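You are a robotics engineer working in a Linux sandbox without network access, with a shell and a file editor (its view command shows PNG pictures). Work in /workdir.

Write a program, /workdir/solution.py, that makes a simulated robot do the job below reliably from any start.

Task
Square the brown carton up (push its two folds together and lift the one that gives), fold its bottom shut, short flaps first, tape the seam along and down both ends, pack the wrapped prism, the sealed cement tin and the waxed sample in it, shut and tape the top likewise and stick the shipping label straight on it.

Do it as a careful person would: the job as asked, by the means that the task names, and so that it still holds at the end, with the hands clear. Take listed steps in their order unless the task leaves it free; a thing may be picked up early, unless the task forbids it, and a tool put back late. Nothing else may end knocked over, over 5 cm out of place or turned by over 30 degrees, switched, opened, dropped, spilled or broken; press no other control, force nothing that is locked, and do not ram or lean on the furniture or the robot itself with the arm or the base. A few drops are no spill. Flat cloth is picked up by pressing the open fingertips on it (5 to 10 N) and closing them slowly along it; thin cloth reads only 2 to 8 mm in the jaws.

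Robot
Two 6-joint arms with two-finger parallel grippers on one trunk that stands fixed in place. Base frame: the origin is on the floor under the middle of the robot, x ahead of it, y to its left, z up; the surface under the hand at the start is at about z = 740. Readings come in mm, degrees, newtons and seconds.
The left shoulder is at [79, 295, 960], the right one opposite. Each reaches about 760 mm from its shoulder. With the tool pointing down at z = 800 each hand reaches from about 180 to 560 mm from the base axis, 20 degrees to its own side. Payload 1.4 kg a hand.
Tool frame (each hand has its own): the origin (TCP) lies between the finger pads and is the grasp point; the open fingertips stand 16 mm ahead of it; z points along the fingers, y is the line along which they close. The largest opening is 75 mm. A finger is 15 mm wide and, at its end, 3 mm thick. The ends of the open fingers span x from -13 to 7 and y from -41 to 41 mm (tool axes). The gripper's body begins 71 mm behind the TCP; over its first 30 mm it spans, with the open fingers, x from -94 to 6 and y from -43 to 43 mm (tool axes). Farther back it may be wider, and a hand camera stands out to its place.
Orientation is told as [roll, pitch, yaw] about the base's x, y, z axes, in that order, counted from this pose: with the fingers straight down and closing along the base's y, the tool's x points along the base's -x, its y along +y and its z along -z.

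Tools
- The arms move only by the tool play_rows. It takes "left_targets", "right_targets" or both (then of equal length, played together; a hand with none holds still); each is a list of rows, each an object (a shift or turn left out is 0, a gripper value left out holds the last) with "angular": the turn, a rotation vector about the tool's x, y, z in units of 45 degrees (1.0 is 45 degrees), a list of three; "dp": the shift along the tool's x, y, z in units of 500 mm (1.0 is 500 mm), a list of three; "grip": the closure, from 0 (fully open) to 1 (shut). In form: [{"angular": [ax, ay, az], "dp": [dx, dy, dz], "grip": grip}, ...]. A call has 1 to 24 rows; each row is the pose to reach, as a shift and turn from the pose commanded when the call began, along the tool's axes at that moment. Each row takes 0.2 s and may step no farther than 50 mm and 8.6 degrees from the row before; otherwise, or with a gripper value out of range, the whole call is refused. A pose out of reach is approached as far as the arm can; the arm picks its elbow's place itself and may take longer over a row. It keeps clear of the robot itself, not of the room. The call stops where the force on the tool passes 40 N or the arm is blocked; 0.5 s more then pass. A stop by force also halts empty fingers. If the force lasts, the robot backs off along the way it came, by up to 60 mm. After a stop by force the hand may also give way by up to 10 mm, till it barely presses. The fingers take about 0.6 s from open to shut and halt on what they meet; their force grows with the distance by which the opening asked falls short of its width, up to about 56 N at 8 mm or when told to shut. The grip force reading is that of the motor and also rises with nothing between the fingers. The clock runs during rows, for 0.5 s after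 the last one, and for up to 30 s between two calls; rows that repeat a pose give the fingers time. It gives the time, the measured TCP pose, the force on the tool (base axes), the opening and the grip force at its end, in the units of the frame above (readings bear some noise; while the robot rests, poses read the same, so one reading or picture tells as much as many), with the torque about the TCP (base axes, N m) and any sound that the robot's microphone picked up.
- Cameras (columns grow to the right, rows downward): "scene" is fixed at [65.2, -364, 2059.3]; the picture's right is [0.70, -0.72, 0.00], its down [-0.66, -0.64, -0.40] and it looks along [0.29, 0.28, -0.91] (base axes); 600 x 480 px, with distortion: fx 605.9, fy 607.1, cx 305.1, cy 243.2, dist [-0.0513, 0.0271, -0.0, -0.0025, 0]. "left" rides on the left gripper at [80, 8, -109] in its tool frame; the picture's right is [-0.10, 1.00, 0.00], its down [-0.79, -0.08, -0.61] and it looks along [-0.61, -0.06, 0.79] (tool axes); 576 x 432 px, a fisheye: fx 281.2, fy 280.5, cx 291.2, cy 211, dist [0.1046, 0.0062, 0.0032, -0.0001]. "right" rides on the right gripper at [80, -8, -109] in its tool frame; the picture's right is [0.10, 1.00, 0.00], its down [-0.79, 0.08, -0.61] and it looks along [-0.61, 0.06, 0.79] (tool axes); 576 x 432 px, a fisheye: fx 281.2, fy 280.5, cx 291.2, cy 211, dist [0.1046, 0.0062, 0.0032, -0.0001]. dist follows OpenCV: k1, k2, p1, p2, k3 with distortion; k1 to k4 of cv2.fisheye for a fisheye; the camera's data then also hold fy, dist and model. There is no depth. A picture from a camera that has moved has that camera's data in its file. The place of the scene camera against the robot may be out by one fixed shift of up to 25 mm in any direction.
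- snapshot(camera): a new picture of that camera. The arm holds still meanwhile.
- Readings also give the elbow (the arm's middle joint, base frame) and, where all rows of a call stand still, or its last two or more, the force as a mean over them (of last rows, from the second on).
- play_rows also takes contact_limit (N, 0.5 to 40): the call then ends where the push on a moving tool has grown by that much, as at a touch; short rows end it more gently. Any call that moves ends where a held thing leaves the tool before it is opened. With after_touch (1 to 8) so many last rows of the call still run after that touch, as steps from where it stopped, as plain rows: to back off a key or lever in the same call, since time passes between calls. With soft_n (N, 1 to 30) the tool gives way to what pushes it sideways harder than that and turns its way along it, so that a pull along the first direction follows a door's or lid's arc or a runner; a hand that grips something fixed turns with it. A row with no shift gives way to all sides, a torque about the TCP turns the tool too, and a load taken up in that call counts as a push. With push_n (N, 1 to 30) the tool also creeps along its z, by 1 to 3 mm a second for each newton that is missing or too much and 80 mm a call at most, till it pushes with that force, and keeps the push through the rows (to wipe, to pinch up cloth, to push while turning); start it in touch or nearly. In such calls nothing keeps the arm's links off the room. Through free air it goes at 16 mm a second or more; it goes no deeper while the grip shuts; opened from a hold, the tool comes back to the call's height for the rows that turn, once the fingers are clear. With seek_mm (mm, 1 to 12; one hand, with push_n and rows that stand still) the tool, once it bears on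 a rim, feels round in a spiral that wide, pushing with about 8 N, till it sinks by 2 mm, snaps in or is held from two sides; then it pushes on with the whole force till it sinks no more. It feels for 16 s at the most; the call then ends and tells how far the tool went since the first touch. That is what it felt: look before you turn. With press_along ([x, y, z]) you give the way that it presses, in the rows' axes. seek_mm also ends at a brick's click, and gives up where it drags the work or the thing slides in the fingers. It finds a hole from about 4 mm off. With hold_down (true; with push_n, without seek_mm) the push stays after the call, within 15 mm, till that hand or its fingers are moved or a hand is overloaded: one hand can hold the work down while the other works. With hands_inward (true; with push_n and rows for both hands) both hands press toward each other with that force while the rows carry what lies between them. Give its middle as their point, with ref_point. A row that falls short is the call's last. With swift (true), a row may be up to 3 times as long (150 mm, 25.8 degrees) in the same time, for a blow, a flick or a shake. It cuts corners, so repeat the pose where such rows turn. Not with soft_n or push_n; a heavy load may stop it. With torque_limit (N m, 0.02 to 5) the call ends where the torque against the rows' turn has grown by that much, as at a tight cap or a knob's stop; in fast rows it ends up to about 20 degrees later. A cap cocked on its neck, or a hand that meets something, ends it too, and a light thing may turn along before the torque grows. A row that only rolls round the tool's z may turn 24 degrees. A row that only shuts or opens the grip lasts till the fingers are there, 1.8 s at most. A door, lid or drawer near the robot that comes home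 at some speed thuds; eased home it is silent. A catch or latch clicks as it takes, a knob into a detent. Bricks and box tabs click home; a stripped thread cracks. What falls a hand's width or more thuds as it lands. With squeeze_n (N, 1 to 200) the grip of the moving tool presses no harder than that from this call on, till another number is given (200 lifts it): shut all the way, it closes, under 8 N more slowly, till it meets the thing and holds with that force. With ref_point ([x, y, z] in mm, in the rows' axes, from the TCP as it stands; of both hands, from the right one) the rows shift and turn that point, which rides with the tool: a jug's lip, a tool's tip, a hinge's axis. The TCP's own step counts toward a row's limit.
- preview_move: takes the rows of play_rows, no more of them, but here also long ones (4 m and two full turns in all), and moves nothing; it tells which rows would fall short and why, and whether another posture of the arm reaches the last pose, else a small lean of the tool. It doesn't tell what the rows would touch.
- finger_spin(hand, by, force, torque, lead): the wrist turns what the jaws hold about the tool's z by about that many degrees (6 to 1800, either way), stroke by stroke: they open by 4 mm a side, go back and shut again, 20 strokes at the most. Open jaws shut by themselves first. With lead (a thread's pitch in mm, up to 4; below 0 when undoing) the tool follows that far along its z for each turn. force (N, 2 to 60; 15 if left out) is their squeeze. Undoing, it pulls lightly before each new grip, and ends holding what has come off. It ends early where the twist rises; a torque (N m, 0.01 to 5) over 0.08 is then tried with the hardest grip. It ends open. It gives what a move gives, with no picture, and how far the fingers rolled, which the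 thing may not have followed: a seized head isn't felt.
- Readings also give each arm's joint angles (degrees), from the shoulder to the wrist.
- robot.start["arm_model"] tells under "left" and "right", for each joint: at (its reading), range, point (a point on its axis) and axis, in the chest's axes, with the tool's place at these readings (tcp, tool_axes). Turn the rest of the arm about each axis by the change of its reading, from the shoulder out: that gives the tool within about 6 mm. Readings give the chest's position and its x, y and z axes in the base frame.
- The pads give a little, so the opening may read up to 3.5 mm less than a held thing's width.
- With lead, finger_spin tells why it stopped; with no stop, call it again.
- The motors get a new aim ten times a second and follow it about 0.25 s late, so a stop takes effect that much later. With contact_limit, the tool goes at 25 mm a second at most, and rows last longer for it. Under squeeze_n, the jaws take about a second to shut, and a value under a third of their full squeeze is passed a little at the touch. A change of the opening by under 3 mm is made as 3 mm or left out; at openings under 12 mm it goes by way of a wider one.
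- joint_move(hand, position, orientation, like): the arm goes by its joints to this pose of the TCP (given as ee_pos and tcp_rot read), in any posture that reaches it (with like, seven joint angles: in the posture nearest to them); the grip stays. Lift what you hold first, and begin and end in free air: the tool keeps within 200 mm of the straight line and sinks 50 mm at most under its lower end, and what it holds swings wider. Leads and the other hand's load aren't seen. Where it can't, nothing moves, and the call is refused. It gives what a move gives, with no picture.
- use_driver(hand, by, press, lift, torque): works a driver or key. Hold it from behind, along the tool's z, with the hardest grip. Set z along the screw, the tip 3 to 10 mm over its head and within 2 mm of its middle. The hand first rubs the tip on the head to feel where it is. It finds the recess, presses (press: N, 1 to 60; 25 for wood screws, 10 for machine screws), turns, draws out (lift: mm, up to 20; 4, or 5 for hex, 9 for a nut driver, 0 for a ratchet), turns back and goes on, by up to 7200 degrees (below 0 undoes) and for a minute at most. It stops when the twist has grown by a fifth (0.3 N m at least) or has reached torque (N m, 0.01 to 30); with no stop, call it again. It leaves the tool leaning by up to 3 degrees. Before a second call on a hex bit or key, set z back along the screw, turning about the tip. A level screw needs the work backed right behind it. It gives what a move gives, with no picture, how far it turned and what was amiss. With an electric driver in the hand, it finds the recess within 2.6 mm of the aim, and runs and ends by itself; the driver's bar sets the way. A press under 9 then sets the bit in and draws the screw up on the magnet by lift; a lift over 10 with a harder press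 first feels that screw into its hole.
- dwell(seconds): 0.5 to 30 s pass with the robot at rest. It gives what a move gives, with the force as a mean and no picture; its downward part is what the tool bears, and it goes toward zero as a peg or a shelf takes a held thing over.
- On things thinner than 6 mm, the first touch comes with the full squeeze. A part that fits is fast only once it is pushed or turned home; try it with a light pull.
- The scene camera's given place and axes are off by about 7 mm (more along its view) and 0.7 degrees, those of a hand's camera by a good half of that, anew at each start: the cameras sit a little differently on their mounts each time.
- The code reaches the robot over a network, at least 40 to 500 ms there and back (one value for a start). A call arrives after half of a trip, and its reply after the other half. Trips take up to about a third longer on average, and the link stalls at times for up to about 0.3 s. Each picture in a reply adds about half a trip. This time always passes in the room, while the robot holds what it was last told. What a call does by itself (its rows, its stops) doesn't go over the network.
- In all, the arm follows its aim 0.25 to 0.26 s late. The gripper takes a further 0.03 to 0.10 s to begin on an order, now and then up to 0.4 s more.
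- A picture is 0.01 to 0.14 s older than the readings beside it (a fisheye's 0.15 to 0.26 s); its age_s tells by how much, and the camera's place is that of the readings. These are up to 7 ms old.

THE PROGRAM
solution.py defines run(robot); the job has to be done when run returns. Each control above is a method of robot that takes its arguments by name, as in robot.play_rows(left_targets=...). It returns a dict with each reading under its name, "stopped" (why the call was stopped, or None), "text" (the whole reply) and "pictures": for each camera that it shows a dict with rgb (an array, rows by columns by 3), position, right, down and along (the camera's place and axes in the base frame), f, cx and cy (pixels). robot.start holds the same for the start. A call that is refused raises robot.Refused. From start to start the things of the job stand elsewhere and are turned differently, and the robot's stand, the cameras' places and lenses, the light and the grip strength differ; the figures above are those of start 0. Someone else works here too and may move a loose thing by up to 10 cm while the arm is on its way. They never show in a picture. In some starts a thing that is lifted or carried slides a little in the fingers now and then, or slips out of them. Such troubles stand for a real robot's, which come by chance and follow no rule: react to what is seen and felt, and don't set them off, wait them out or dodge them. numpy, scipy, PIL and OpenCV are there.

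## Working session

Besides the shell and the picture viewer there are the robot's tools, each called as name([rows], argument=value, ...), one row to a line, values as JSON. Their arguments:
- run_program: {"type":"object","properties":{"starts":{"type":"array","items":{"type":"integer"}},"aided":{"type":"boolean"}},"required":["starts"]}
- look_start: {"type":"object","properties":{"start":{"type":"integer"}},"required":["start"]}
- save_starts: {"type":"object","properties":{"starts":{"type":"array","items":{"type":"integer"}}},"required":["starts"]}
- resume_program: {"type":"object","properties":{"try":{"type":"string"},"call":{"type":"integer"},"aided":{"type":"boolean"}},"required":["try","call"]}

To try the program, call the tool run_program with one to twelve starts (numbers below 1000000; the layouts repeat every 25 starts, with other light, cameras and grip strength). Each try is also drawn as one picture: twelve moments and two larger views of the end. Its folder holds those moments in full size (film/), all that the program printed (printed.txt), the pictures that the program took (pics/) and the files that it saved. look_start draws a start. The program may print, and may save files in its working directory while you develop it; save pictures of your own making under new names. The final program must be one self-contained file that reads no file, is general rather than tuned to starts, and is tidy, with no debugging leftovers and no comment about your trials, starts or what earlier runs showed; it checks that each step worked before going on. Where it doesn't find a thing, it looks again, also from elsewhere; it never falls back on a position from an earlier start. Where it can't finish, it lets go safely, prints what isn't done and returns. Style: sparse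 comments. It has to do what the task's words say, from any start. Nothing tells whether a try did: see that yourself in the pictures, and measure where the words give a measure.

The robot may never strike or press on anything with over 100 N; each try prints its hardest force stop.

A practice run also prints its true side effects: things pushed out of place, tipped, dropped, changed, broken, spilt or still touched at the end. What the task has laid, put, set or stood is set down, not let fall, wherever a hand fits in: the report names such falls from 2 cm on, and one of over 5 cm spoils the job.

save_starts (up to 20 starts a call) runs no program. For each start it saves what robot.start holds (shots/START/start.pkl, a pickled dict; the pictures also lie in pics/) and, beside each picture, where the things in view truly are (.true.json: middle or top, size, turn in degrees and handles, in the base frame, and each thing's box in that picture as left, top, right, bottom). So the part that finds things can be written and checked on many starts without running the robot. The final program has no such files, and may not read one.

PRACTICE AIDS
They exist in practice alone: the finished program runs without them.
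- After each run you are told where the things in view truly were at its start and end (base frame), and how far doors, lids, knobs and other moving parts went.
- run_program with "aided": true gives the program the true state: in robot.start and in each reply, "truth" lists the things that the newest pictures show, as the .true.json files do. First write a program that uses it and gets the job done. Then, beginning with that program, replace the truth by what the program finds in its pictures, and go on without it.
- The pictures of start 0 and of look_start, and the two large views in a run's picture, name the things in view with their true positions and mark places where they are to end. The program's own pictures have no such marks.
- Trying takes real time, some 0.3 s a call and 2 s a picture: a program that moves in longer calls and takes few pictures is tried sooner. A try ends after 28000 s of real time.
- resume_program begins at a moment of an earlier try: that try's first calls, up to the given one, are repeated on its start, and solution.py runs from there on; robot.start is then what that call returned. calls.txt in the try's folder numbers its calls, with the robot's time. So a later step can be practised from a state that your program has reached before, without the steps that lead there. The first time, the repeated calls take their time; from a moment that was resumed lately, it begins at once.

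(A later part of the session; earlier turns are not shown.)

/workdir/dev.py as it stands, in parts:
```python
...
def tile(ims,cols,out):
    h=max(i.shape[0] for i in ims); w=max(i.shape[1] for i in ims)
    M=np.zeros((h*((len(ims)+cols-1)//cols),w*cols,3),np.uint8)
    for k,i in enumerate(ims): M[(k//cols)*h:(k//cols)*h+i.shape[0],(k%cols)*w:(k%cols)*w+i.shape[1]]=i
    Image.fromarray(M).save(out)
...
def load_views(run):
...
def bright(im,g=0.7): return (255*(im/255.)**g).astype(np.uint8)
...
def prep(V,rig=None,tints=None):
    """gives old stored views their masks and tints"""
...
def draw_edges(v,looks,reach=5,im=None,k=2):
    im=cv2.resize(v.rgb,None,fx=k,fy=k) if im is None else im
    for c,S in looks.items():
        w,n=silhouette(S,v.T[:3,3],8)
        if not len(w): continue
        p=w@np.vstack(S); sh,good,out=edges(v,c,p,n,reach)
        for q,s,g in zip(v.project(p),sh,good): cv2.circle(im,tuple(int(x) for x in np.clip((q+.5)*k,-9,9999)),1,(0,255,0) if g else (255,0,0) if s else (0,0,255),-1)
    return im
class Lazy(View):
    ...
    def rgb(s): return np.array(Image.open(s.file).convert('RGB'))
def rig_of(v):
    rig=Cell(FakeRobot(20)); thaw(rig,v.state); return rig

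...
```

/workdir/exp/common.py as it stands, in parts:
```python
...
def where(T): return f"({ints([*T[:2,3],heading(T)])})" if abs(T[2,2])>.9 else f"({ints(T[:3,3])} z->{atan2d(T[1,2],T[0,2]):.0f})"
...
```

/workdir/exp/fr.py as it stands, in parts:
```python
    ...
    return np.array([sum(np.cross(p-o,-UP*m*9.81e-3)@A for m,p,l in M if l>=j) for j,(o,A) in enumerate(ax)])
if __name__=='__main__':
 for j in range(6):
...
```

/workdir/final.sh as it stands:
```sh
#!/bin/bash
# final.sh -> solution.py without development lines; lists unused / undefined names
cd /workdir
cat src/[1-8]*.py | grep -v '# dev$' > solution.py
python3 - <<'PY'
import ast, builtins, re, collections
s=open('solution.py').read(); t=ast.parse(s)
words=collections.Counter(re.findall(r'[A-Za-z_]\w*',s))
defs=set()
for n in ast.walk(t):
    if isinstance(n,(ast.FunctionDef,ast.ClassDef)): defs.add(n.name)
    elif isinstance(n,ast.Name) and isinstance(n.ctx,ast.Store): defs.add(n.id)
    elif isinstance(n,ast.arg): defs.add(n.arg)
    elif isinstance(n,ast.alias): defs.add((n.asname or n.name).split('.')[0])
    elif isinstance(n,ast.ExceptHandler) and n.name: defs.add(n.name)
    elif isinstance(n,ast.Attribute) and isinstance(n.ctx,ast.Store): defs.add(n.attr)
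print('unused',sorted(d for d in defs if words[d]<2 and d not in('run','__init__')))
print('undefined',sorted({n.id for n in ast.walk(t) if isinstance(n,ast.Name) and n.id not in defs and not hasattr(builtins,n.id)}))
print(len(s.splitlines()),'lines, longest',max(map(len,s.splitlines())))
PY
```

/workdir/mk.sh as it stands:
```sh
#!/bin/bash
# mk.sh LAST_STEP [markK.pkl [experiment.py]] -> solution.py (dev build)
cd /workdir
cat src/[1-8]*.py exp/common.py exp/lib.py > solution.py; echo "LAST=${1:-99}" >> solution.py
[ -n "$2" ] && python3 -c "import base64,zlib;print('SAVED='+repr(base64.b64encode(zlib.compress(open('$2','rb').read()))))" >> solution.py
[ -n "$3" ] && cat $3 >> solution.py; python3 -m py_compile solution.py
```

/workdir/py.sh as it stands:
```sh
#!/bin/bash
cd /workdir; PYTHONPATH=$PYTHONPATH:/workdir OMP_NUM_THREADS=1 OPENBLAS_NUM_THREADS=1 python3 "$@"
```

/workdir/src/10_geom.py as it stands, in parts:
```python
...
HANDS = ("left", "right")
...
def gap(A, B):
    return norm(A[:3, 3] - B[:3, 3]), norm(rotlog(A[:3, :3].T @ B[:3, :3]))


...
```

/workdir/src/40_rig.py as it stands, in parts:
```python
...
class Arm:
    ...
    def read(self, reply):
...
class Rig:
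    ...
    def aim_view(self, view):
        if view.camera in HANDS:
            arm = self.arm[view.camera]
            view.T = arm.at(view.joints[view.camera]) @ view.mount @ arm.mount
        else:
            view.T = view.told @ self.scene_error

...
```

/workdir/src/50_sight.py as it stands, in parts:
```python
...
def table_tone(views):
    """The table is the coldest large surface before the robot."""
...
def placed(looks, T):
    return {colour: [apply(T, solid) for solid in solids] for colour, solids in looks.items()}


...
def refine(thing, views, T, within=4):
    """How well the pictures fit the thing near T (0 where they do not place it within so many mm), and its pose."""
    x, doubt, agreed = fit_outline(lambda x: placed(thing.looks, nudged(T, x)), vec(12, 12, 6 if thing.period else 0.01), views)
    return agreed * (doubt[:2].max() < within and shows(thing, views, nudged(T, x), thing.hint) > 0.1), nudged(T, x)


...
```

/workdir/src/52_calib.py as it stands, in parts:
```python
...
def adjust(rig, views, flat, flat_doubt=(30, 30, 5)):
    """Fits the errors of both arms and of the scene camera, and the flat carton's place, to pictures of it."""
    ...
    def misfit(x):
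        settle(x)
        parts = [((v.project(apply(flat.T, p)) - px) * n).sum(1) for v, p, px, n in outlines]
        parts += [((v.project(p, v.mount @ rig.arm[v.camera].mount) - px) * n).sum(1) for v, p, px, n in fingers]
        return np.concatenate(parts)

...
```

View /workdir/v/a.png

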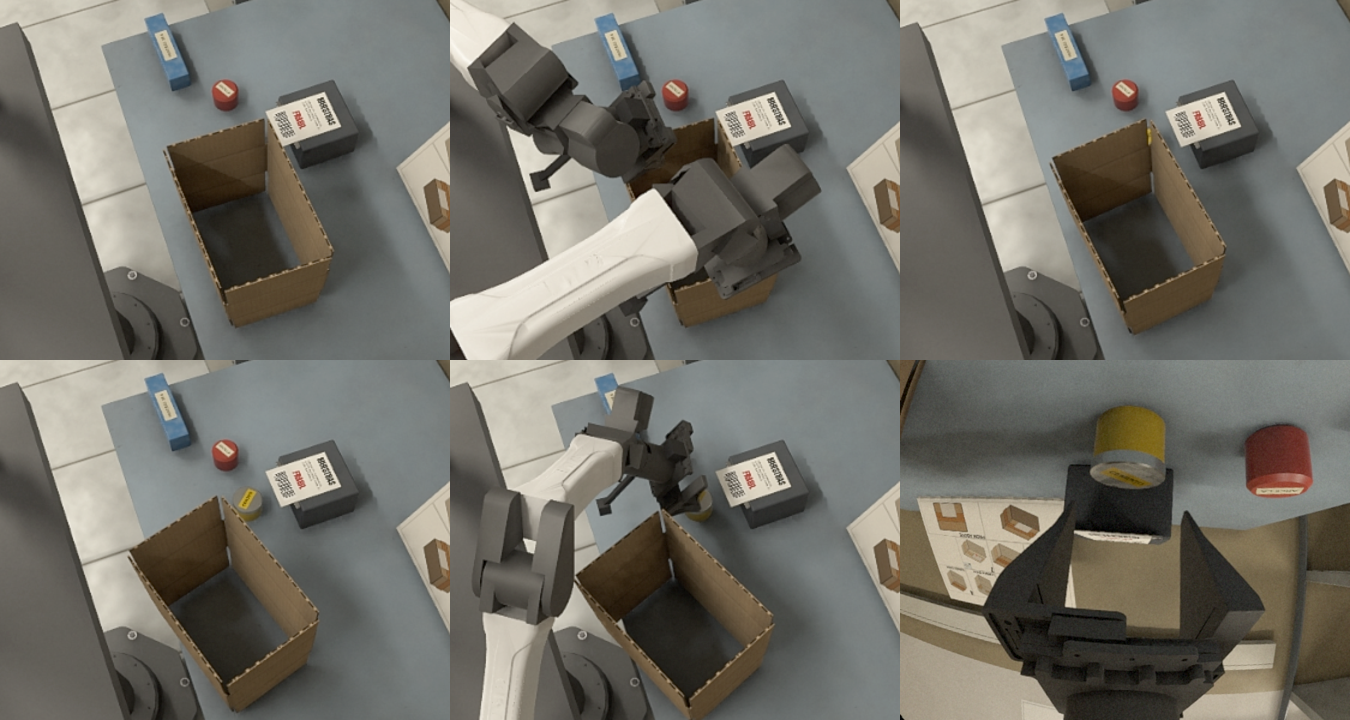

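```bash
cd /workdir && for s in 133 135 157 138; do echo "== $s"; cat runs/144_start$s/printed.txt; ls runs/144_start$s/pics | grep -c png; ls -la --time-style=full-iso runs/144_start$s/pics | tail -1; done; ls runs/143_start128/pics | grep -c png; cat src/52_calib.py
```

```text
== 133
setback: the carton is out of reach
setback: the tape gun is not where it was
setback: no way to pack the waxed sample
186
-rw-r--r-- 1 agent agent 371508 1970-01-01 00:00:00.000000000 +0000 626_right.png
== 135
setback: the wrapped prism is not in the jaws
setback: the right hand has slipped off the fold
167
-rw-r--r-- 1 agent agent 302939 1970-01-01 00:00:00.000000000 +0000 604_right.png
== 157
setback: the carton has been moved
setback: the carton has not opened
setback: the wrapped prism is not where it was
183
-rw-r--r-- 1 agent agent 351488 1970-01-01 00:00:00.000000000 +0000 623_right.png
== 138
158
-rw-r--r-- 1 agent agent 306292 1970-01-01 00:00:00.000000000 +0000 563_right.png
165


# Points on the outer and inner edges of the open fingers as the left camera sees them; the right one is its mirror.
FINGER_OUTLINE = [
    (-1, [(7, -41.2, 10.2), (7, -43.7, -4.7), (7, -47.1, -16.7), (7, -51.2, -26.6), (7, -55.0, -35.6), (7, -58.8, -44.9)]),
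    (1, [(1.5, -37.5, 11.8), (-5.3, -37.5, 7.2), (-11, -37.5, 1), (-16, -37.5, -5.4), (-20.7, -37.5, -12.5), (-25.6, -37.5, -19.6)]),
    (1, [(7, 40.7, 7.6), (7, 43.4, -7.4), (7, 47.2, -18.8), (7, 50.9, -27.6), (7, 54.2, -35.6), (7, 57.0, -42.4)]),
    (-1, [(-6.9, 37.5, 23.3), (-14.2, 37.5, 17.3), (-20.7, 37.5, 10), (-26, 37.5, 1.9), (-30.7, 37.5, -6.6), (-35.2, 37.5, -15.3)])]
ARM_DOUBT = vec(1.2, 1.2, 1.2, 3, 3, 3, 4, 4, 4, 0.6, 0.6, 0.6, 3, 3, 5, 0.4, 0.4, 0.4)
SCENE_DOUBT = vec(14, 14, 20, 0.7, 0.7, 0.7)


def finger_edges(view, hand, mount, reach):
    """Model points, found pixels and normals on the outlines of the open fingers."""
    light = np.log(cv2.GaussianBlur(view.rgb.max(2).astype(np.float32), (0, 0), 0.8) + 40)
    steps = np.arange(-reach - 1, reach + 1.01, 0.25)
    found = []
    for side, points in FINGER_OUTLINE:
        points = np.array(points) * vec(1, -SIDE[hand], 1)
        px = view.project(points, mount)
        t = np.gradient(px, axis=0)
        n = np.column_stack([-t[:, 1], t[:, 0]]) / np.linalg.norm(t, axis=1)[:, None]
        n *= np.sign(n[:, :1]) * side * -SIDE[hand]
        line = view.sample(px[:, None] + n[:, None] * steps[None, :, None], light)
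        rise = line[:, 8:] - line[:, :-8]
        good = rise.max(1) > 0.12
        found.append((points[good], (px + n * steps[rise.argmax(1) + 4][:, None])[good], n[good]))
    return [np.vstack(part) for part in zip(*found)]


def adjust(rig, views, flat, flat_doubt=(30, 30, 5)):
    """Fits the errors of both arms and of the scene camera, and the flat carton's place, to pictures of it."""
    doubt, guess = np.r_[ARM_DOUBT, ARM_DOUBT, SCENE_DOUBT, flat_doubt], flat.T

    def settle(x):
        x = x * doubt
        rig.arm["left"].set_error(x[:18])
        rig.arm["right"].set_error(x[18:36])
        rig.scene_error = pose(x[36:39], rotvec(x[39:42]))
        for view in views:
            rig.aim_view(view)
        flat.T = nudged(guess, x[42:])

    def misfit(x):
        settle(x)
        parts = [((v.project(apply(flat.T, p)) - px) * n).sum(1) for v, p, px, n in outlines]
        parts += [((v.project(p, v.mount @ rig.arm[v.camera].mount) - px) * n).sum(1) for v, p, px, n in fingers]
        return np.concatenate(parts)

    x = np.zeros(len(doubt))
    for reach in (60, 40, 25, 14, 8, 4, 3):
        settle(x)
        outlines = []
        for view, _, weights, found, normals, _ in traced(placed(flat.looks, flat.T), views, reach):
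            px = view.project(found)
            t = view.project(found + np.cross(normals, found - view.T[:3, 3]) / 500) - px
            outlines.append((view, weights @ np.vstack(flat.looks["card"]), px, t[:, ::-1] * (-1, 1) / np.linalg.norm(t, axis=1)[:, None]))
        fingers = [(v, *finger_edges(v, v.camera, v.mount @ rig.arm[v.camera].mount, min(reach, 14))) for v in views if v.fisheye]
        x = robust_fit(misfit, x, max(0.8, reach / 4), 1 / max(3, reach / 2))[0]
    return float(np.median(np.abs(misfit(x))))


def survey_postures(rig, hand, target, things, count=6):
    """Unlike postures from which the hand's camera sees the target."""
    arm, found = rig.arm[hand], []
    things = things + TRUNK + [rig.other(hand).bulk()]
    for tried in range(30000):
        q = rig.rng.uniform((-35, -20, 70, -45, 50, -100), (65, 60, 140, 80, 130, 100))
        T = fk(hand, q)
        sight = target - apply(T, CAMERA_AT[hand])
        if (T[:3, :3].T @ unit(sight) @ unit((-0.45, 0, 0.9)) > cosd(16) and 200 < norm(sight) < 330 + tried / 80
                and sight[2] < -170 and room(arm.balls(q), things) > 35 and rig.unfolded(hand, q)):
            found.append(q)
        if len(found) == 40:
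            break
    chosen = [arm.aim]
    while len(chosen) <= min(count, len(found)):
        chosen.append(max(found, key=lambda q: min(norm((q - c) * vec(2, 1.5, 1, 1, 1, 0.5)) for c in chosen)))
    for k in range(1, len(chosen)):
        chosen[k:] = sorted(chosen[k:], key=lambda q: reach_of(q - chosen[k - 1]))
    return chosen[1:]


def viewing_posture(rig, hand, target, eye, things, slack=60.0):
    """A free posture with the hand's camera near `eye` and the target in the clear part of its picture."""
    arm, options = rig.arm[hand], []
    things = list(things) + TRUNK + [TABLE_TOP, rig.other(hand).bulk()]
    sight = axes((-0.35, 0.04 * SIDE[hand], 0.93), x=(1, 0, 0)).T
    for k in range(400):
        off = rig.rng.normal(0, slack * k / 400, 3)
        R = axes(np.asarray(target) - eye - off, x=(-1, 0, -1)) @ rz(rig.rng.uniform(-130, 130)) @ sight
        q, spare = arm.solve(place(eye + off, R, CAMERA_AT[hand]))
        if spare > 4:
            options.append((norm(off) + 0.04 * reach_of(q - arm.aim) + max(0, 65 - q[2]), k, q))
    for _, _, q in sorted(options):
        if rig.unfolded(hand, q) and room(arm.balls(q), things) > 20:
            return q
    return None
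```

```bash
cd /workdir && python3 - <<'E'
from PIL import Image
import glob
M=Image.new('RGB',(1280,512))
for k,s in enumerate([133,135,157,138]):
    F=sorted(glob.glob(f'/workdir/runs/144_start{s}/pics/*.png')); print(s,[f.split('/')[-1][:-4] for f in F[-9:]])
    M.paste(Image.open([f for f in F if 'scene' in f][-1]).convert('RGB').resize((320,256)),(k*320,0))
    M.paste(Image.open(F[-1]).convert('RGB').resize((320,256)),(k*320,256))
M.save('/workdir/v/a.png')
E
ls -la --time-style=full-iso runs/144_start*/printed.txt | cut -c30-; ls -la --time-style=full-iso runs/143_start*/printed.txt runs/143_start128/solution.py | cut -c30-
```

```text
133 ['589_left', '590_right', '593_scene', '594_right', '601_scene', '602_left', '616_right', '624_right', '626_right']
135 ['584_scene', '585_left', '586_right', '588_right', '591_left', '595_scene', '602_scene', '603_scene', '604_right']
157 ['604_scene', '605_left', '606_right', '608_right', '611_left', '614_scene', '621_scene', '622_scene', '623_right']
138 ['528_left', '529_right', '531_scene', '532_right', '538_scene', '539_left', '553_right', '561_right', '563_right']
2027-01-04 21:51:31.486427126 +0000 runs/144_start133/printed.txt
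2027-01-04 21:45:30.749486847 +0000 runs/144_start134/printed.txt
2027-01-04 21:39:07.542399935 +0000 runs/144_start135/printed.txt
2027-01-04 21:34:51.182220538 +0000 runs/144_start138/printed.txt
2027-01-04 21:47:41.414418717 +0000 runs/144_start157/printed.txt
17 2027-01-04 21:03:01.806320780 +0000 runs/143_start128/printed.txt
15 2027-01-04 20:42:42.337205352 +0000 runs/143_start128/solution.py
54 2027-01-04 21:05:29.634326183 +0000 runs/143_start129/printed.txt
 5 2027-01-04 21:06:07.762327576 +0000 runs/143_start130/printed.txt
54 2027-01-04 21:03:35.514322012 +0000 runs/143_start131/printed.txt
22 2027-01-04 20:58:36.910311098 +0000 runs/143_start132/printed.txt
```

View /workdir/v/a.png

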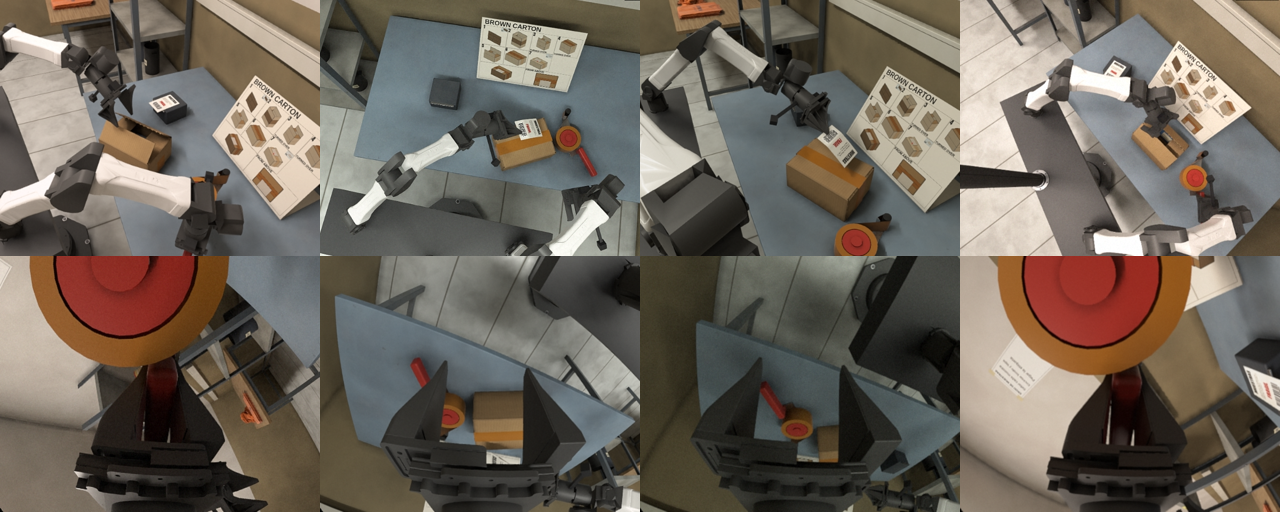

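```bash
cd /workdir; ./mk.sh 3; tail -1 solution.py
```

```text
LAST=3
```

run_program(starts=[134], aided=true)

```text
start 134: the program ran to its end; ended at 717 s after 360 calls; force stops 0; side effects: none; picture: runs/145_start134/film.png
truly, at the start (base frame, mm): brown carton middle [468.0, -155.0, 742.0], turned -92.0 degrees; wrapped prism middle [342.0, 135.0, 760.0], turned 89.0 degrees; brown carton inside top [423.0, -154.0, 818.0], turned -92.0 degrees; sealed cement tin middle [474.0, 85.0, 760.0], turned 41.0 degrees; waxed sample middle [475.0, 201.0, 760.0], turned -66.0 degrees; shipping label middle [575.0, 66.0, 815.0], turned -92.0 degrees; brown carton left bottom flap middle [384.0, -118.0, 748.0], turned to 0.0 degrees (shut 90.0, open 0.0); brown carton front bottom flap middle [379.0, -153.0, 742.0], turned to 0.0 degrees (shut 90.0, open 0.0); label feeder middle [601.0, 66.0, 777.0], turned -92.0 degrees; brown carton left wall middle [469.0, -120.0, 748.0], turned to 2.0 degrees (shut 90.0, open 0.0); brown carton back bottom flap middle [375.0, -303.0, 751.0], turned to 0.0 degrees (shut 90.0, open 0.0); brown carton back wall middle [463.0, -305.0, 751.0], turned to 178.0 degrees (shut 90.0, open 0.0); brown carton left top flap middle [554.0, -123.0, 748.0], turned to 0.0 degrees (shut 90.0, open 0.0); brown carton front top flap middle [557.0, -158.0, 742.0], turned to 0.0 degrees (shut 90.0, open 0.0); brown carton back top flap middle [552.0, -308.0, 751.0], turned to 0.0 degrees (shut 90.0, open 0.0)
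truly, at the end (base frame, mm): brown carton middle [328.0, -41.0, 866.0], turned -74.0 degrees; wrapped prism middle [406.0, 338.0, 760.0], turned 90.0 degrees; brown carton inside top [401.0, -20.0, 911.0], turned -74.0 degrees; sealed cement tin middle [490.0, 291.0, 760.0], turned 41.0 degrees; waxed sample middle [475.0, 201.0, 760.0], turned -66.0 degrees; shipping label middle [575.0, 66.0, 815.0], turned -92.0 degrees; brown carton left bottom flap middle [371.0, 87.0, 951.0], turned to -1.5 degrees (shut 90.0, open 0.0); red tape gun middle [470.0, -547.0, 769.0], turned 8.0 degrees; brown carton right bottom flap middle [433.0, -130.0, 951.0], turned to -1.3 degrees (shut 90.0, open 0.0); brown carton left wall middle [371.0, 86.0, 866.0], turned to 88.5 degrees (shut 90.0, open 0.0); brown carton right wall middle [433.0, -129.0, 866.0], turned to 88.5 degrees (shut 90.0, open 0.0); brown carton left top flap middle [372.0, 85.0, 782.0], turned to 1.3 degrees (shut 90.0, open 0.0); brown carton right top flap middle [433.0, -129.0, 782.0], turned to -0.0 degrees (shut 90.0, open 0.0); brown carton front bottom flap middle [328.0, -41.0, 955.0], turned to -0.2 degrees (shut 90.0, open 0.0); brown carton back bottom flap middle [476.0, -2.0, 955.0], turned to 0.2 degrees (shut 90.0, open 0.0); brown carton front top flap middle [328.0, -41.0, 778.0], turned to 0.2 degrees (shut 90.0, open 0.0)
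truly, parts that move: brown carton left bottom flap turns from 90 (shut) to 0 (open) degrees: 0 at the start, -2 to 0 on the way, -1.5 at the end; brown carton front bottom flap turns from 90 (shut) to 0 (open) degrees: 0 at the start, -0.2 to 1.3 on the way, -0.2 at the end; brown carton left wall turns from 90 (shut) to 0 (open) degrees: 2 at the start, 2 to 135 on the way, 88.5 at the end; brown carton back bottom flap turns from 90 (shut) to 0 (open) degrees: 0 at the start, -5.9 to 1.2 on the way, 0.2 at the end; brown carton back wall turns from 90 (shut) to 0 (open) degrees: 178 at the start, 45 to 178 on the way, 91.5 at the end; brown carton left top flap turns from 90 (shut) to 0 (open) degrees: 0 at the start, 0 to 13.9 on the way, 1.3 at the end; brown carton front top flap turns from 90 (shut) to 0 (open) degrees: 0 at the start, 0 to 3.4 on the way, 0.2 at the end; brown carton back top flap turns from 90 (shut) to 0 (open) degrees: 0 at the start, -8.7 to 1.2 on the way, 1.1 at the end
setback: the carton has been moved
setback: the carton has not opened
setback: a short flap is not in the jaws
setback: a short flap is not in the jaws
setback: a short flap is not in the jaws
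setback: a short flap is not in the jaws
setback: a short flap is not in the jaws
setback: a short flap is not in the jaws
setback: a short flap is not in the jaws
setback: a short flap is not in the jaws
setback: a short flap is not in the jaws
```

```bash
cd /workdir && grep -v "swing\|clamp\|apart\|pushed" runs/145_start134/log.txt | cut -c1-170 | head -60; cat exp/common.py | head -70
```

```text
== 0 measuring the arms #0 t0 cpu1
    saw 6 carton 0.61 (446 -294 89) err 140 -18 0 -179
    saw 37 carton 0.55 (455 -141 -90) err -13 -13 0 2
TROUBLE 37 the carton has been moved ['calibrate']
    saw 44 carton 0.81 (449 -142 -91) err -12 -19 0 0
    saw 74 carton 0.81 (449 -142 -91) err -12 -19 0 0
misfit 0.69
== 1 finding the things #74 t146 cpu9
    saw 79 carton 0.70 (470 -164 -91) err 9 2 0 0
    saw 79 tape gun 0.63 (392 -600 8) err 9 -24 0 0
    saw 79 label feeder 0.44 (584 62 -91) err 3 9 0 1
    saw 82 label feeder 0.54 (585 62 -91) err 3 10 0 1
    saw 82 waxed sample 0.58 (482 203 -90) err 1 7 0 0
    saw 82 sealed cement tin 0.70 (479 80 -90) err 0 -7 0 0
    saw 82 wrapped prism 0.85 (342 129 -90) err -6 0 0 1
== 2 squaring the carton #82 t157 cpu12
position squaring_cost (470 -164 -91) here 999
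   goal (376 -136 -92) 14
   dragged 2 0 0 [-0.4  0.9  0.6] -5 0 0 [-5.2  0.7 -0. ]
    saw 102 carton 0.65 (378 -136 -92) err 10 -2 0 0
position squaring_cost (378 -136 -92) here 15
TROUBLE 116 the carton has not opened ['square', 'push_folds']
    saw 125 carton 0.66 (385 -111 -93) err 8 -1 0 0
    saw 125 tape gun 0.65 (391 -599 8) err 8 -24 0 0
    saw 125 label feeder 0.45 (584 62 -91) err 3 9 0 1
    saw 125 waxed sample 0.51 (480 203 -90) err 0 5 0 0
    saw 125 sealed cement tin 0.73 (478 80 -90) err 0 -7 0 0
    saw 125 wrapped prism 0.84 (341 129 -90) err -6 1 0 1
shift wrapped prism left (341 129 -90) to (413 344 -90) 1
    own 128 wrapped prism 0.80 (343 133 -90) err -2 -1 0 1
   took wrapped prism 39.9
shift sealed cement tin left (478 80 -90) to (499 301 -90) 2
    own 145 sealed cement tin 0.90 (480 87 -90) err 6 -3 0 0
   took sealed cement tin 53.1
    saw 189 carton 0.71 (378 -129 -99) err 13 -2 0 0
== 3 folding the short bottom flaps #189 t344 cpu38 th 92 0 0 1 0/0 - 1 -1
position short_cost (379 -124 818 z->171) here 999
   goal (386 -76 -82) 16
   stand left 20 -52 77 110 [ 0.9  0.  -0.5] 10
   raised #195 th 88 off -8 21 -34 rot -11 -4 0 0 0 1 0/0 1 1 -1
   stood #200 th 88 off -53 51 3 rot -89 12 15 0 0 1 0/- 1 1 -1
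    saw 205 carton 0.71 (388 -84 -80) err 10 2 0 2
position short_cost (388 -84 -80) here 5
   trued #211 th 89 off -12 -12 1 rot 0 0 2 -2 -1 1 0/0 1 1 -
TROUBLE 211 a short flap is not in the jaws ['fold_short', 'true_up']
    saw 221 carton 0.74 (377 -83 -76) err 10 1 0 2
    saw 221 tape gun 0.80 (391 -599 8) err 8 -23 0 0
    saw 221 label feeder 0.45 (584 63 -92) err 3 9 0 0
    saw 221 waxed sample 0.68 (480 204 -90) err 0 6 0 0
position short_cost (377 -83 -76) here 5
   trued #227 th 90 off -11 1 0 rot 0 0 0 -2 -1 1 0/0 1 0 -
TROUBLE 227 a short flap is not in the jaws ['fold_short', 'true_up']
    saw 237 carton 0.73 (378 -83 -75) err 11 -1 0 2
    saw 237 tape gun 0.77 (391 -599 8) err 8 -23 0 0
    saw 237 label feeder 0.48 (584 62 -91) err 3 9 0 1
position short_cost (378 -83 -75) here 5
   trued #245 th 90 off -11 -4 0 rot 0 0 0 -2 -1 1 0/0 1 0 1
TROUBLE 245 a short flap is not in the jaws ['fold_short', 'true_up']
    saw 255 carton 0.74 (372 -83 -73) err 10 -1 0 1
    saw 255 tape gun 0.79 (391 -600 8) err 8 -24 0 0


import pickle, json, time, traceback, sys, types, base64, zlib
np.set_printoptions(precision=1,suppress=True,linewidth=220)
def ints(v): return ' '.join(str(int(round(x))) for x in v)
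def where(T): return f"({ints([*T[:2,3],heading(T)])})" if abs(T[2,2])>.9 else f"({ints(T[:3,3])} z->{atan2d(T[1,2],T[0,2]):.0f})"
_M=types.ModuleType('sol'); sys.modules['sol']=_M
for _c in(Arm,Blank,Carton,Item,Gun,Feeder,Label,Leaflet,Box,Drum,Balls): _c.__module__='sol'; setattr(_M,_c.__name__,_c)
def freeze(rig,**extra): return pickle.dumps(({k:v for k,v in vars(rig).items() if k!='robot' and not callable(v)},extra))
def thaw(rig,data):
    d,extra=pickle.loads(data); fresh=rig.items; vars(rig).update(d)
    for a in rig.arm.values(): a.set_error(a.error)
    for a,b in zip(rig.items,fresh): a.tilts=b.tilts; a.slot=b.slot; a.packed=a.packed is not None and a.packed is not False
    if rig.packer is None and rig.gun.home is not None: rig.packer='left' if rig.inland((450,260))>45 else 'right'; rig.tin_end=-SIDE[rig.packer]
    if isinstance(rig.carton,Blank) and not hasattr(rig.carton,'tries'): rig.carton.tries=0
    return extra
NAMES={'tape gun':'red tape gun','label feeder':'shipping label','leaflet':'carton leaflet','label':'shipping label'}
def truth_box(N):
    th=90
    for k in('left','right','back'):
        if f'brown carton {k} wall' in N: th=N[f'brown carton {k} wall']['now']; th=180-th if k=='back' else th
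    c=75*cosd(th); W={'front':vec(-c,76.75*sind(th),0),'back':vec(c,-76.75*sind(th),0),'left':vec(-111.75,0,0),'right':vec(111.75,0,0)}; P=[];Q=[]
    for k,w in W.items():
        n='brown carton' if k=='front' else f'brown carton {k} wall'
        if n in N: P.append(w); Q.append(N[n]['centre'])
        for e,s in(('top',1),('bottom',-1)):
            n=f'brown carton {k} {e} flap'
            if n in N: P.append(w+UP*s*(50 if k in('front','back') else 46.5)); Q.append(N[n]['pivot'])
    if len(P)<4: return None,th
    P,Q=np.array(P),np.array(Q); R=Rotation.align_vectors(Q-Q.mean(0),P-P.mean(0))[0].as_matrix()
    return place(Q.mean(0),R,P.mean(0)),th
def true_pose(thing,T):
    if isinstance(thing,Blank):
        if 'brown carton' not in T: return None
        t=T['brown carton']; a=t['centre']; b=T.get('brown carton back wall',{}).get('pivot')
        return on_table(a[0],a[1],atan2d(b[1]-a[1],b[0]-a[0]) if b and thing.corner<40 else t['yaw'])
    if isinstance(thing,Carton):
        B=truth_box(T)[0]
        return None if B is None else min((B@pose(R=R) for R in(np.eye(3),rx(180),ry(180),rz(180))),key=lambda P:gap(P,thing.T)[1])
    t=T.get(NAMES.get(thing.name,thing.name))
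    if t and thing.name!='leaflet': return pose(t['handles'][0] if 'handles' in t else t['centre'],rz(t['yaw']))
    if t: return thing.at(*t['centre'][:2],t['yaw'])
def off(thing,T,P):
    if T is None or P is None: return '?'
    D=inv(P)@T; return ints([*D[:3,3],wrap(heading(D),thing.period) if thing.period else 0])
def flaps(N): return '/'.join(' '.join(str(round(N[n]['now'])) if n in N else '-' for k in('right','left','front','back') for n in[f'brown carton {k} {e} flap']) for e in('bottom','top'))
```

```bash
cd /workdir && for r in runs/1{2[6-8],34,36,38,41}_*; do [ -f $r/log.txt ] && echo -n "$(basename $r | cut -c10-):$(grep -m1 misfit $r/log.txt | cut -d' ' -f2)/$(sed -n '/== 1/,$p' $r/log.txt | grep -m1 'saw.*carton' | awk '{print $4}')  "; done; echo; cat > /tmp/a.py <<'E'
exec(open('/workdir/dev.py').read())
V=load_views('145_start134'); print([(i,v.camera[0]) for i,v in enumerate(V[:36]) if v.camera=='scene'])
rig=rig_of(V[33]); print(rig.tints); print(rig.scene_error[:3,3], Rotation.from_matrix(rig.scene_error[:3,:3]).as_rotvec(degrees=True))
for h in HANDS: print(rig.arm[h].error)
vs=prep(V[16:31],rig,rig.tints); ims=[]
for v in vs:
    rig.aim_view(v); im=draw_edges(v,placed(rig.carton.looks,rig.carton.T),3,bright(v.rgb.copy()),1); ims.append(cv2.resize(im,(320,240),interpolation=cv2.INTER_AREA))
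    print('%.2f'%refine(rig.carton,[v],rig.carton.T,99)[0],end=' ')
tile(ims,5,'/workdir/v/a.png')
Image.fromarray(draw_edges(vs[0],placed(rig.carton.looks,rig.carton.T),3,None,3)[550:1350,650:1450]).save('/workdir/v/b.png')
E
./py.sh /tmp/a.py; cat runs/145_start134/pics/000_scene.json | tr -d ' \n' | cut -c1-700
```

```text
26:0.41/  29:0.33/  30:0.34/  31:0.39/  35:0.34/  33:0.28/  36:0.34/  41:0.35/  55:0.32/  56:0.36/  34:0.39/  37:0.36/0.77  39:0.35/  45:0.42/  46:0.32/  47:0.42/  54:0.31/  60:0.45/0.83  81:0.37/  105:0.3/  106:0.36/  107:0.36/  108:0.33/  113:0.31/  115:0.4/  117:0.34/  118:0.4/  119:0.35/  116:0.33/0.87  120:0.37/  121:0.37/  122:0.44/  136:0.34/  
[(0, 's'), (15, 's'), (16, 's'), (31, 's'), (32, 's')]
{'scene': array([-0.1,  0. ,  4.7], dtype=float32), 'left': array([-0. ,  0. ,  4.9], dtype=float32), 'right': array([-0. ,  0. ,  4.6], dtype=float32)}
[15.4  5.7  3.4] [-0.4  0.6  0.1]
[ 0.9 -2.6 -0.8  0.8  0.5  0.2 -0.9  7.6 -2.9 -0.9  0.6  0.6  1.8  3.1  1.3  0.1  0.   0. ]
[ 0.9 -1.   0.6  3.   2.8 -2.5 -0.5 -6.4  9.6 -1.2 -1.4 -0.5 -0.4  2.9 -7.9 -0.4 -0.3 -0.2]
0.80 0.00 0.59 0.93 0.73 0.51 0.74 0.83 0.90 0.50 0.76 0.59 0.66 0.60 0.77 {"position":[298.4,-408.3,1735.1],"right":[0.9273,-0.3742,0.0],"down":[-0.3489,-0.8645,-0.3618],"along":[0.1354,0.3355,-0.9323],"f":478.1,"cx":305.1,"cy":243.2,"fy":479.0,"dist":[-0.0513,0.0271,-0.0,-0.0025,0],"model":"radial","age_s":0.102}
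```

View /workdir/v/a.png

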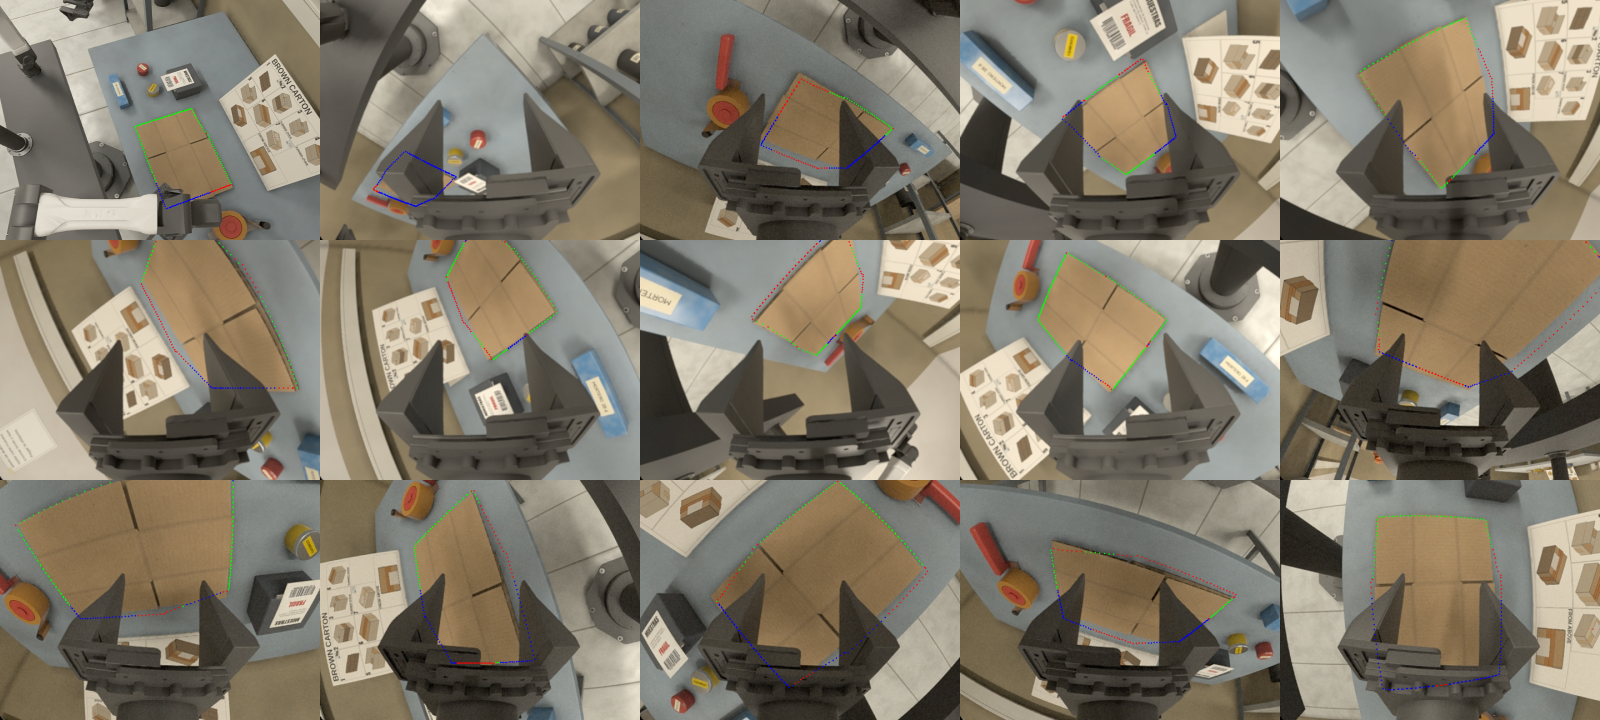

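View /workdir/v/b.png

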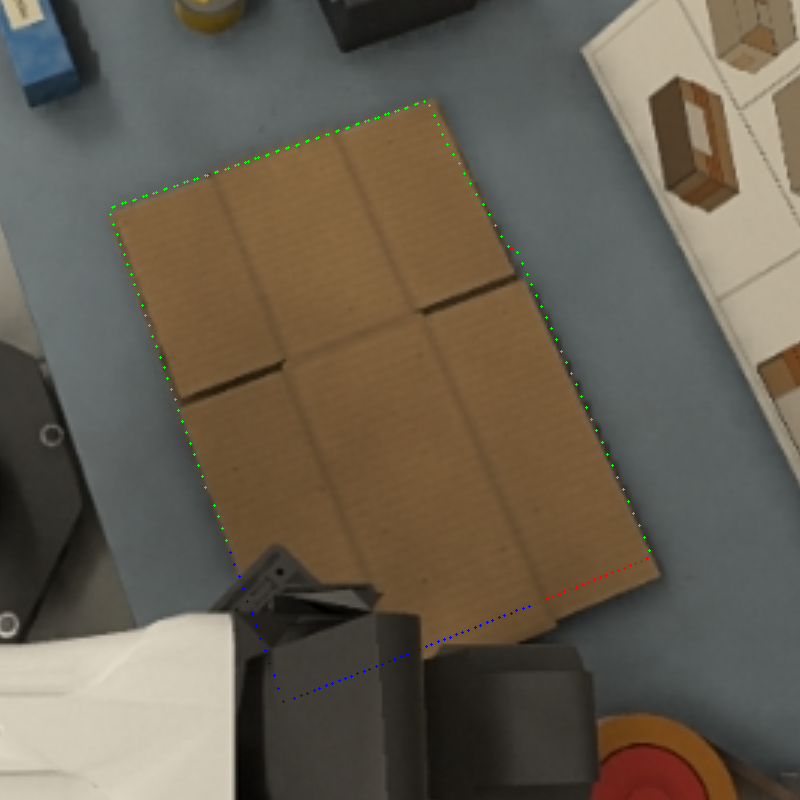

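```bash
cd /workdir; grep -n "def set_error" -B3 -A32 src/40_rig.py; grep -n "def aim_view" -A16 src/40_rig.py; grep -n "def look" -A16 src/40_rig.py; cat > exp/cal1.py <<'E'
exec(open('/workdir/dev.py').read())
import inspect
src=open('/workdir/src/52_calib.py').read()
def trial(run,a,reaches,rounds=2,verbose=True):
    V=load_views(run); rig=rig_of(V[a+15]); vs=prep(V[a:a+15],rig,dict(rig.tints))
    vs[0].tints.update({h: table_tone([v for v in vs if v.camera == h]) for h in HANDS})
    s=src.replace('(60, 40, 25, 14, 8, 4, 3)',repr(reaches)).replace('1 / max(3, reach / 2))[0]','1 / max(3, reach / 2), %d)[0]; r=np.abs(misfit(x)); verbose and print(reach,len(r),"%%.2f %%.2f"%%(np.median(r),(r<1.5).mean()),end=" | ")'%rounds)
    G=dict(globals(),verbose=verbose); exec(s,G)
    t=time.time(); m=G['adjust'](rig,vs,rig.carton)
    print('\n misfit %.2f agree %.2f'%(m,refine(rig.carton,vs,rig.carton.T,99)[0]),where(rig.carton.T),rig.scene_error[:3,3],'t %.1f'%(time.time()-t))
    for h in HANDS: print('   ',rig.arm[h].error)
    return rig,vs
if __name__=='__main__':
    for a in (0,16):
        trial('145_start134',a,(60,40,25,14,8,4,3))
        trial('145_start134',a,(60,60,40,40,25,25,14,14,8,8,4,3))
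E
./py.sh exp/cal1.py
```

```text
53-        self.held, self.grasp = thing, grasp
54-        self.load = NOTHING if grasp is None else moved(inv(grasp), thing.balls)
55-
56:    def set_error(self, error):
57-        self.error = error
58-        base = arm_base(self.hand)
59-        self.drift = (fk(self.hand, USUAL_POSTURE + error[:6]) - fk(self.hand, USUAL_POSTURE))[:3, 3]
60-        self.base = pose(base - self.drift + error[6:9], rotvec(error[9:12])) @ pose(-base)
61-        self.unbase = inv(self.base)
62-        self.mount = pose(error[12:15], rotvec(error[15:18]))
63-
64-    def read(self, reply):
65-        h = self.hand
66-        self.told = read_pose(reply, h)
67-        self.q = read_joints(reply, h)
68-        finer = ik(h, self.told)[0]
69-        if np.abs(finer - self.q).max() < 0.4:
70-            self.q = finer
71-        self.force = np.array(reply.get(h + "_mean force", reply[h + "_force"]), float)
72-        self.opening = reply[h + "_opening"]
73-
74-    def stray(self, q):
75-        """The readings allow for the drift that the joint offsets cause, but less and less as the arm stretches out."""
76-        half = max(0, q[2] - FORE_BEND) / 2
77-        yaw, lean = SIDE[self.hand] * q[0], q[1] + half
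78-        outward = (self.drift[0] * cosd(yaw) + self.drift[1] * sind(yaw)) * sind(lean) + self.drift[2] * cosd(lean)
79-        return max(0, 1 - 38.7 * sind(half) / (abs(outward) + 1e-6))
80-
81-    def at(self, q):
82-        return shifted(self.base @ fk(self.hand, q + self.error[:6]), self.drift * self.stray(q))
83-
84-    def solve(self, T):
85-        stray = 0.0
86-        for _ in range(4):
87-            q, spare = ik(self.hand, self.unbase @ shifted(T, -self.drift * stray))
88-            q, before = q - self.error[:6], stray
166:    def aim_view(self, view):
167-        if view.camera in HANDS:
168-            arm = self.arm[view.camera]
169-            view.T = arm.at(view.joints[view.camera]) @ view.mount @ arm.mount
170-        else:
171-            view.T = view.told @ self.scene_error
172-
173-    def resync(self, hand):
174-        """Makes the commanded pose known again; needs free air."""
175-        arm = self.arm[hand]
176-        if arm.sure:
177-            return
178-        q = np.clip(arm.q, JOINT_LOW + 1, JOINT_HIGH - 1)
179-        T = fk(hand, q)
180-        try:
181-            self.call("joint_move", hand=hand, position=T[:3, 3].tolist(),
182-                      orientation=told_angles(T[:3, :3]).tolist(), like=np.insert(q, 2, 0).tolist())
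153:    def look(self, camera):
154-        view = View(self.call("snapshot", camera=camera)["pictures"][camera])
155-        view.camera = camera
156-        view.joints = {h: a.q - PLAY * a.lean for h, a in self.arm.items()}
157-        view.openings = {h: a.opening for h, a in self.arm.items()}  # dev
158-        if camera in HANDS:
159-            view.mount = inv(self.arm[camera].told) @ view.told
160-        self.aim_view(view)
161-        view.hide(np.vstack([arm.bulk().balls for arm in self.arm.values()]))
162-        view.tints = self.tints
163-        dev_view(self, view)  # dev
164-        return view
165-
166-    def aim_view(self, view):
167-        if view.camera in HANDS:
168-            arm = self.arm[view.camera]
169-            view.T = arm.at(view.joints[view.camera]) @ view.mount @ arm.mount
60 1723 1.04 0.65 | 40 1723 0.76 0.74 | 25 1721 0.68 0.82 | 14 1729 0.52 0.87 | 8 1724 0.42 0.90 | 4 1731 0.37 0.91 | 3 1728 0.36 0.92 | 
 misfit 0.36 agree 0.98 (467 -155 -92) [ 9.8  4.4 40.7] t 3.0
    [ 0.4  0.8  0.1 -0.1  2.4 -0.3 -1.4  0.7 -1.2  0.2 -0.2 -0.   0.9  2.   3.5 -0.   0.2 -0.1]
    [ 0.3 -0.2  1.3  0.8  1.6 -3.3  0.2 -0.4 -5.  -0.2 -0.6  0.  -0.5  2.5 -6.8 -0.5 -0.2 -0.1]
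60 1723 1.04 0.65 | 60 1723 0.90 0.67 | 40 1721 0.76 0.74 | 40 1725 0.75 0.75 | 25 1724 0.69 0.82 | 25 1730 0.71 0.83 | 14 1727 0.52 0.88 | 14 1723 0.52 0.88 | 8 1726 0.41 0.90 | 8 1732 0.42 0.90 | 4 1731 0.36 0.91 | 3 1727 0.35 0.91 | 
 misfit 0.35 agree 0.98 (467 -155 -92) [ 9.8  4.4 40.7] t 4.6
    [ 0.4  0.8  0.1 -0.1  2.4 -0.3 -1.4  0.7 -1.3  0.2 -0.2 -0.   0.9  1.9  3.6 -0.   0.2 -0.1]
    [ 0.3 -0.2  1.3  0.8  1.6 -3.3  0.2 -0.5 -5.  -0.2 -0.6  0.  -0.5  2.5 -6.9 -0.5 -0.2 -0.1]
60 1924 3.53 0.23 | 40 2016 2.57 0.27 | 25 1983 2.07 0.37 | 14 1942 1.57 0.48 | 8 1823 1.17 0.56 | 4 1673 0.87 0.65 | 3 1565 0.70 0.69 | 
 misfit 0.70 agree 0.63 (470 -164 -92) [15.5  5.7  3.6] t 2.3
    [ 0.9 -2.6 -0.7  0.8  0.5  0.2 -0.9  7.6 -2.7 -0.9  0.6  0.7  1.8  3.2  1.2  0.1  0.   0. ]
    [ 0.9 -1.   0.6  3.   2.7 -2.5 -0.5 -6.4  9.7 -1.2 -1.4 -0.5 -0.4  2.8 -7.7 -0.4 -0.3 -0.2]
60 1924 3.53 0.23 | 60 2031 3.33 0.22 | 40 2016 2.55 0.27 | 40 2021 2.59 0.27 | 25 1985 2.07 0.38 | 25 1981 2.05 0.37 | 14 1939 1.59 0.48 | 14 1924 1.62 0.48 | 8 1826 1.18 0.56 | 8 1814 1.17 0.56 | 4 1662 0.86 0.65 | 3 1536 0.65 0.71 | 
 misfit 0.65 agree 0.63 (469 -163 -92) [15.2  5.2  3. ] t 4.2
    [ 0.8 -2.4 -0.8  0.8  0.5  0.2 -0.8  7.2 -1.8 -0.7  0.4  0.6  1.9  3.4  0.5  0.1  0.   0.1]
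    [ 0.9 -1.1  0.6  3.   2.8 -2.5 -0.6 -6.   9.7 -1.2 -1.4 -0.4 -0.4  2.9 -7.8 -0.4 -0.3 -0.2]
```

```bash
cd /workdir && cat > exp/cal2.py <<'E'
exec(open('/workdir/dev.py').read())
V=load_views('145_start134'); print('corner in retry',rig_of(V[20]).carton.corner)
for r in sorted(os.listdir('/workdir/runs')):
    if int(r.split('_')[0]) not in (126,127,128,134,136,138,141,145): continue
    V=load_views(r); rig=rig_of(V[15]); vs=prep(V[:16],rig,dict(rig.tints)); c=rig.carton
    a=refine(c,vs[:1],c.T,99); b=refine(c,vs[15:],c.T,99)
    vs[0].tints.update({h: table_tone([v for v in vs if v.camera == h]) for h in HANDS})
    m=adjust(rig,vs[:15],c); rig.aim_view(vs[15]); d=refine(c,vs[15:],c.T,99)
    print(r[9:],'%.2f %.2f %.1f'%(a[0],b[0],gap(a[1],b[1])[0]),'z%d'%rig.scene_error[2,3],'m %.2f agree %.2f last %.2f %.1f'%(m,refine(c,vs[:15],c.T,99)[0],d[0],gap(d[1],c.T)[0]))
E
./py.sh exp/cal2.py | paste - - 
```

```text
corner in retry 17.976965054442818	26 0.89 0.89 0.2 z2 m 0.41 agree 0.91 last 0.89 0.1
29 0.96 0.97 0.2 z3 m 0.33 agree 0.98 last 0.96 0.1	30 0.93 0.94 0.1 z7 m 0.34 agree 0.97 last 0.93 0.2
31 0.98 0.98 0.0 z5 m 0.39 agree 0.97 last 0.98 0.0	35 0.98 0.98 0.0 z15 m 0.34 agree 0.96 last 0.97 0.1
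33 0.97 0.97 0.1 z7 m 0.28 agree 0.98 last 0.97 0.0	36 0.96 0.96 0.0 z4 m 0.34 agree 0.97 last 0.93 0.2
41 0.96 0.96 0.0 z0 m 0.34 agree 0.98 last 0.96 0.1	55 0.97 0.97 0.0 z-3 m 0.32 agree 0.97 last 0.97 0.1
56 0.97 0.97 0.1 z7 m 0.37 agree 0.98 last 0.98 0.2	34 0.97 0.98 0.0 z-2 m 0.40 agree 0.96 last 0.97 0.2
37 0.98 0.98 0.0 z14 m 0.36 agree 0.96 last 0.97 0.4	39 0.96 0.93 0.0 z10 m 0.35 agree 0.95 last 0.95 0.1
45 0.98 0.98 0.0 z8 m 0.43 agree 0.98 last 0.98 0.1	46 0.96 0.96 0.0 z-7 m 0.32 agree 0.96 last 0.96 0.2
47 0.88 0.86 0.0 z14 m 0.41 agree 0.97 last 0.97 0.2	54 0.93 0.90 0.0 z-9 m 0.31 agree 0.98 last 0.91 0.1
60 0.96 0.97 0.0 z17 m 0.44 agree 0.95 last 0.98 0.2	81 0.98 0.98 0.0 z16 m 0.38 agree 0.98 last 0.98 0.1
105 0.97 0.97 0.0 z-3 m 0.30 agree 0.97 last 0.97 0.1	106 0.97 0.97 0.0 z0 m 0.35 agree 0.97 last 0.97 0.2
107 0.98 0.98 0.0 z9 m 0.36 agree 0.98 last 0.97 0.1	108 0.98 0.98 0.0 z12 m 0.34 agree 0.97 last 0.98 0.1
113 0.98 0.98 0.0 z-7 m 0.30 agree 0.98 last 0.98 0.0	115 0.98 0.98 0.0 z-6 m 0.41 agree 0.91 last 0.98 0.0
117 0.97 0.97 0.0 z-1 m 0.35 agree 0.97 last 0.97 0.3	118 0.98 0.98 0.0 z-1 m 0.39 agree 0.98 last 0.98 0.2
119 0.98 0.98 0.0 z4 m 0.35 agree 0.97 last 0.97 0.0	116 0.98 0.98 0.0 z4 m 0.33 agree 0.98 last 0.98 0.1
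120 0.95 0.95 0.1 z4 m 0.37 agree 0.97 last 0.97 0.1	121 0.94 0.97 0.2 z6 m 0.37 agree 0.96 last 0.96 0.1
122 0.97 0.97 0.1 z10 m 0.44 agree 0.97 last 0.98 0.0	136 0.96 0.96 0.0 z8 m 0.33 agree 0.97 last 0.96 0.1
134 0.65 0.62 1.6 z40 m 0.36 agree 0.98 last 0.97 0.3	
```

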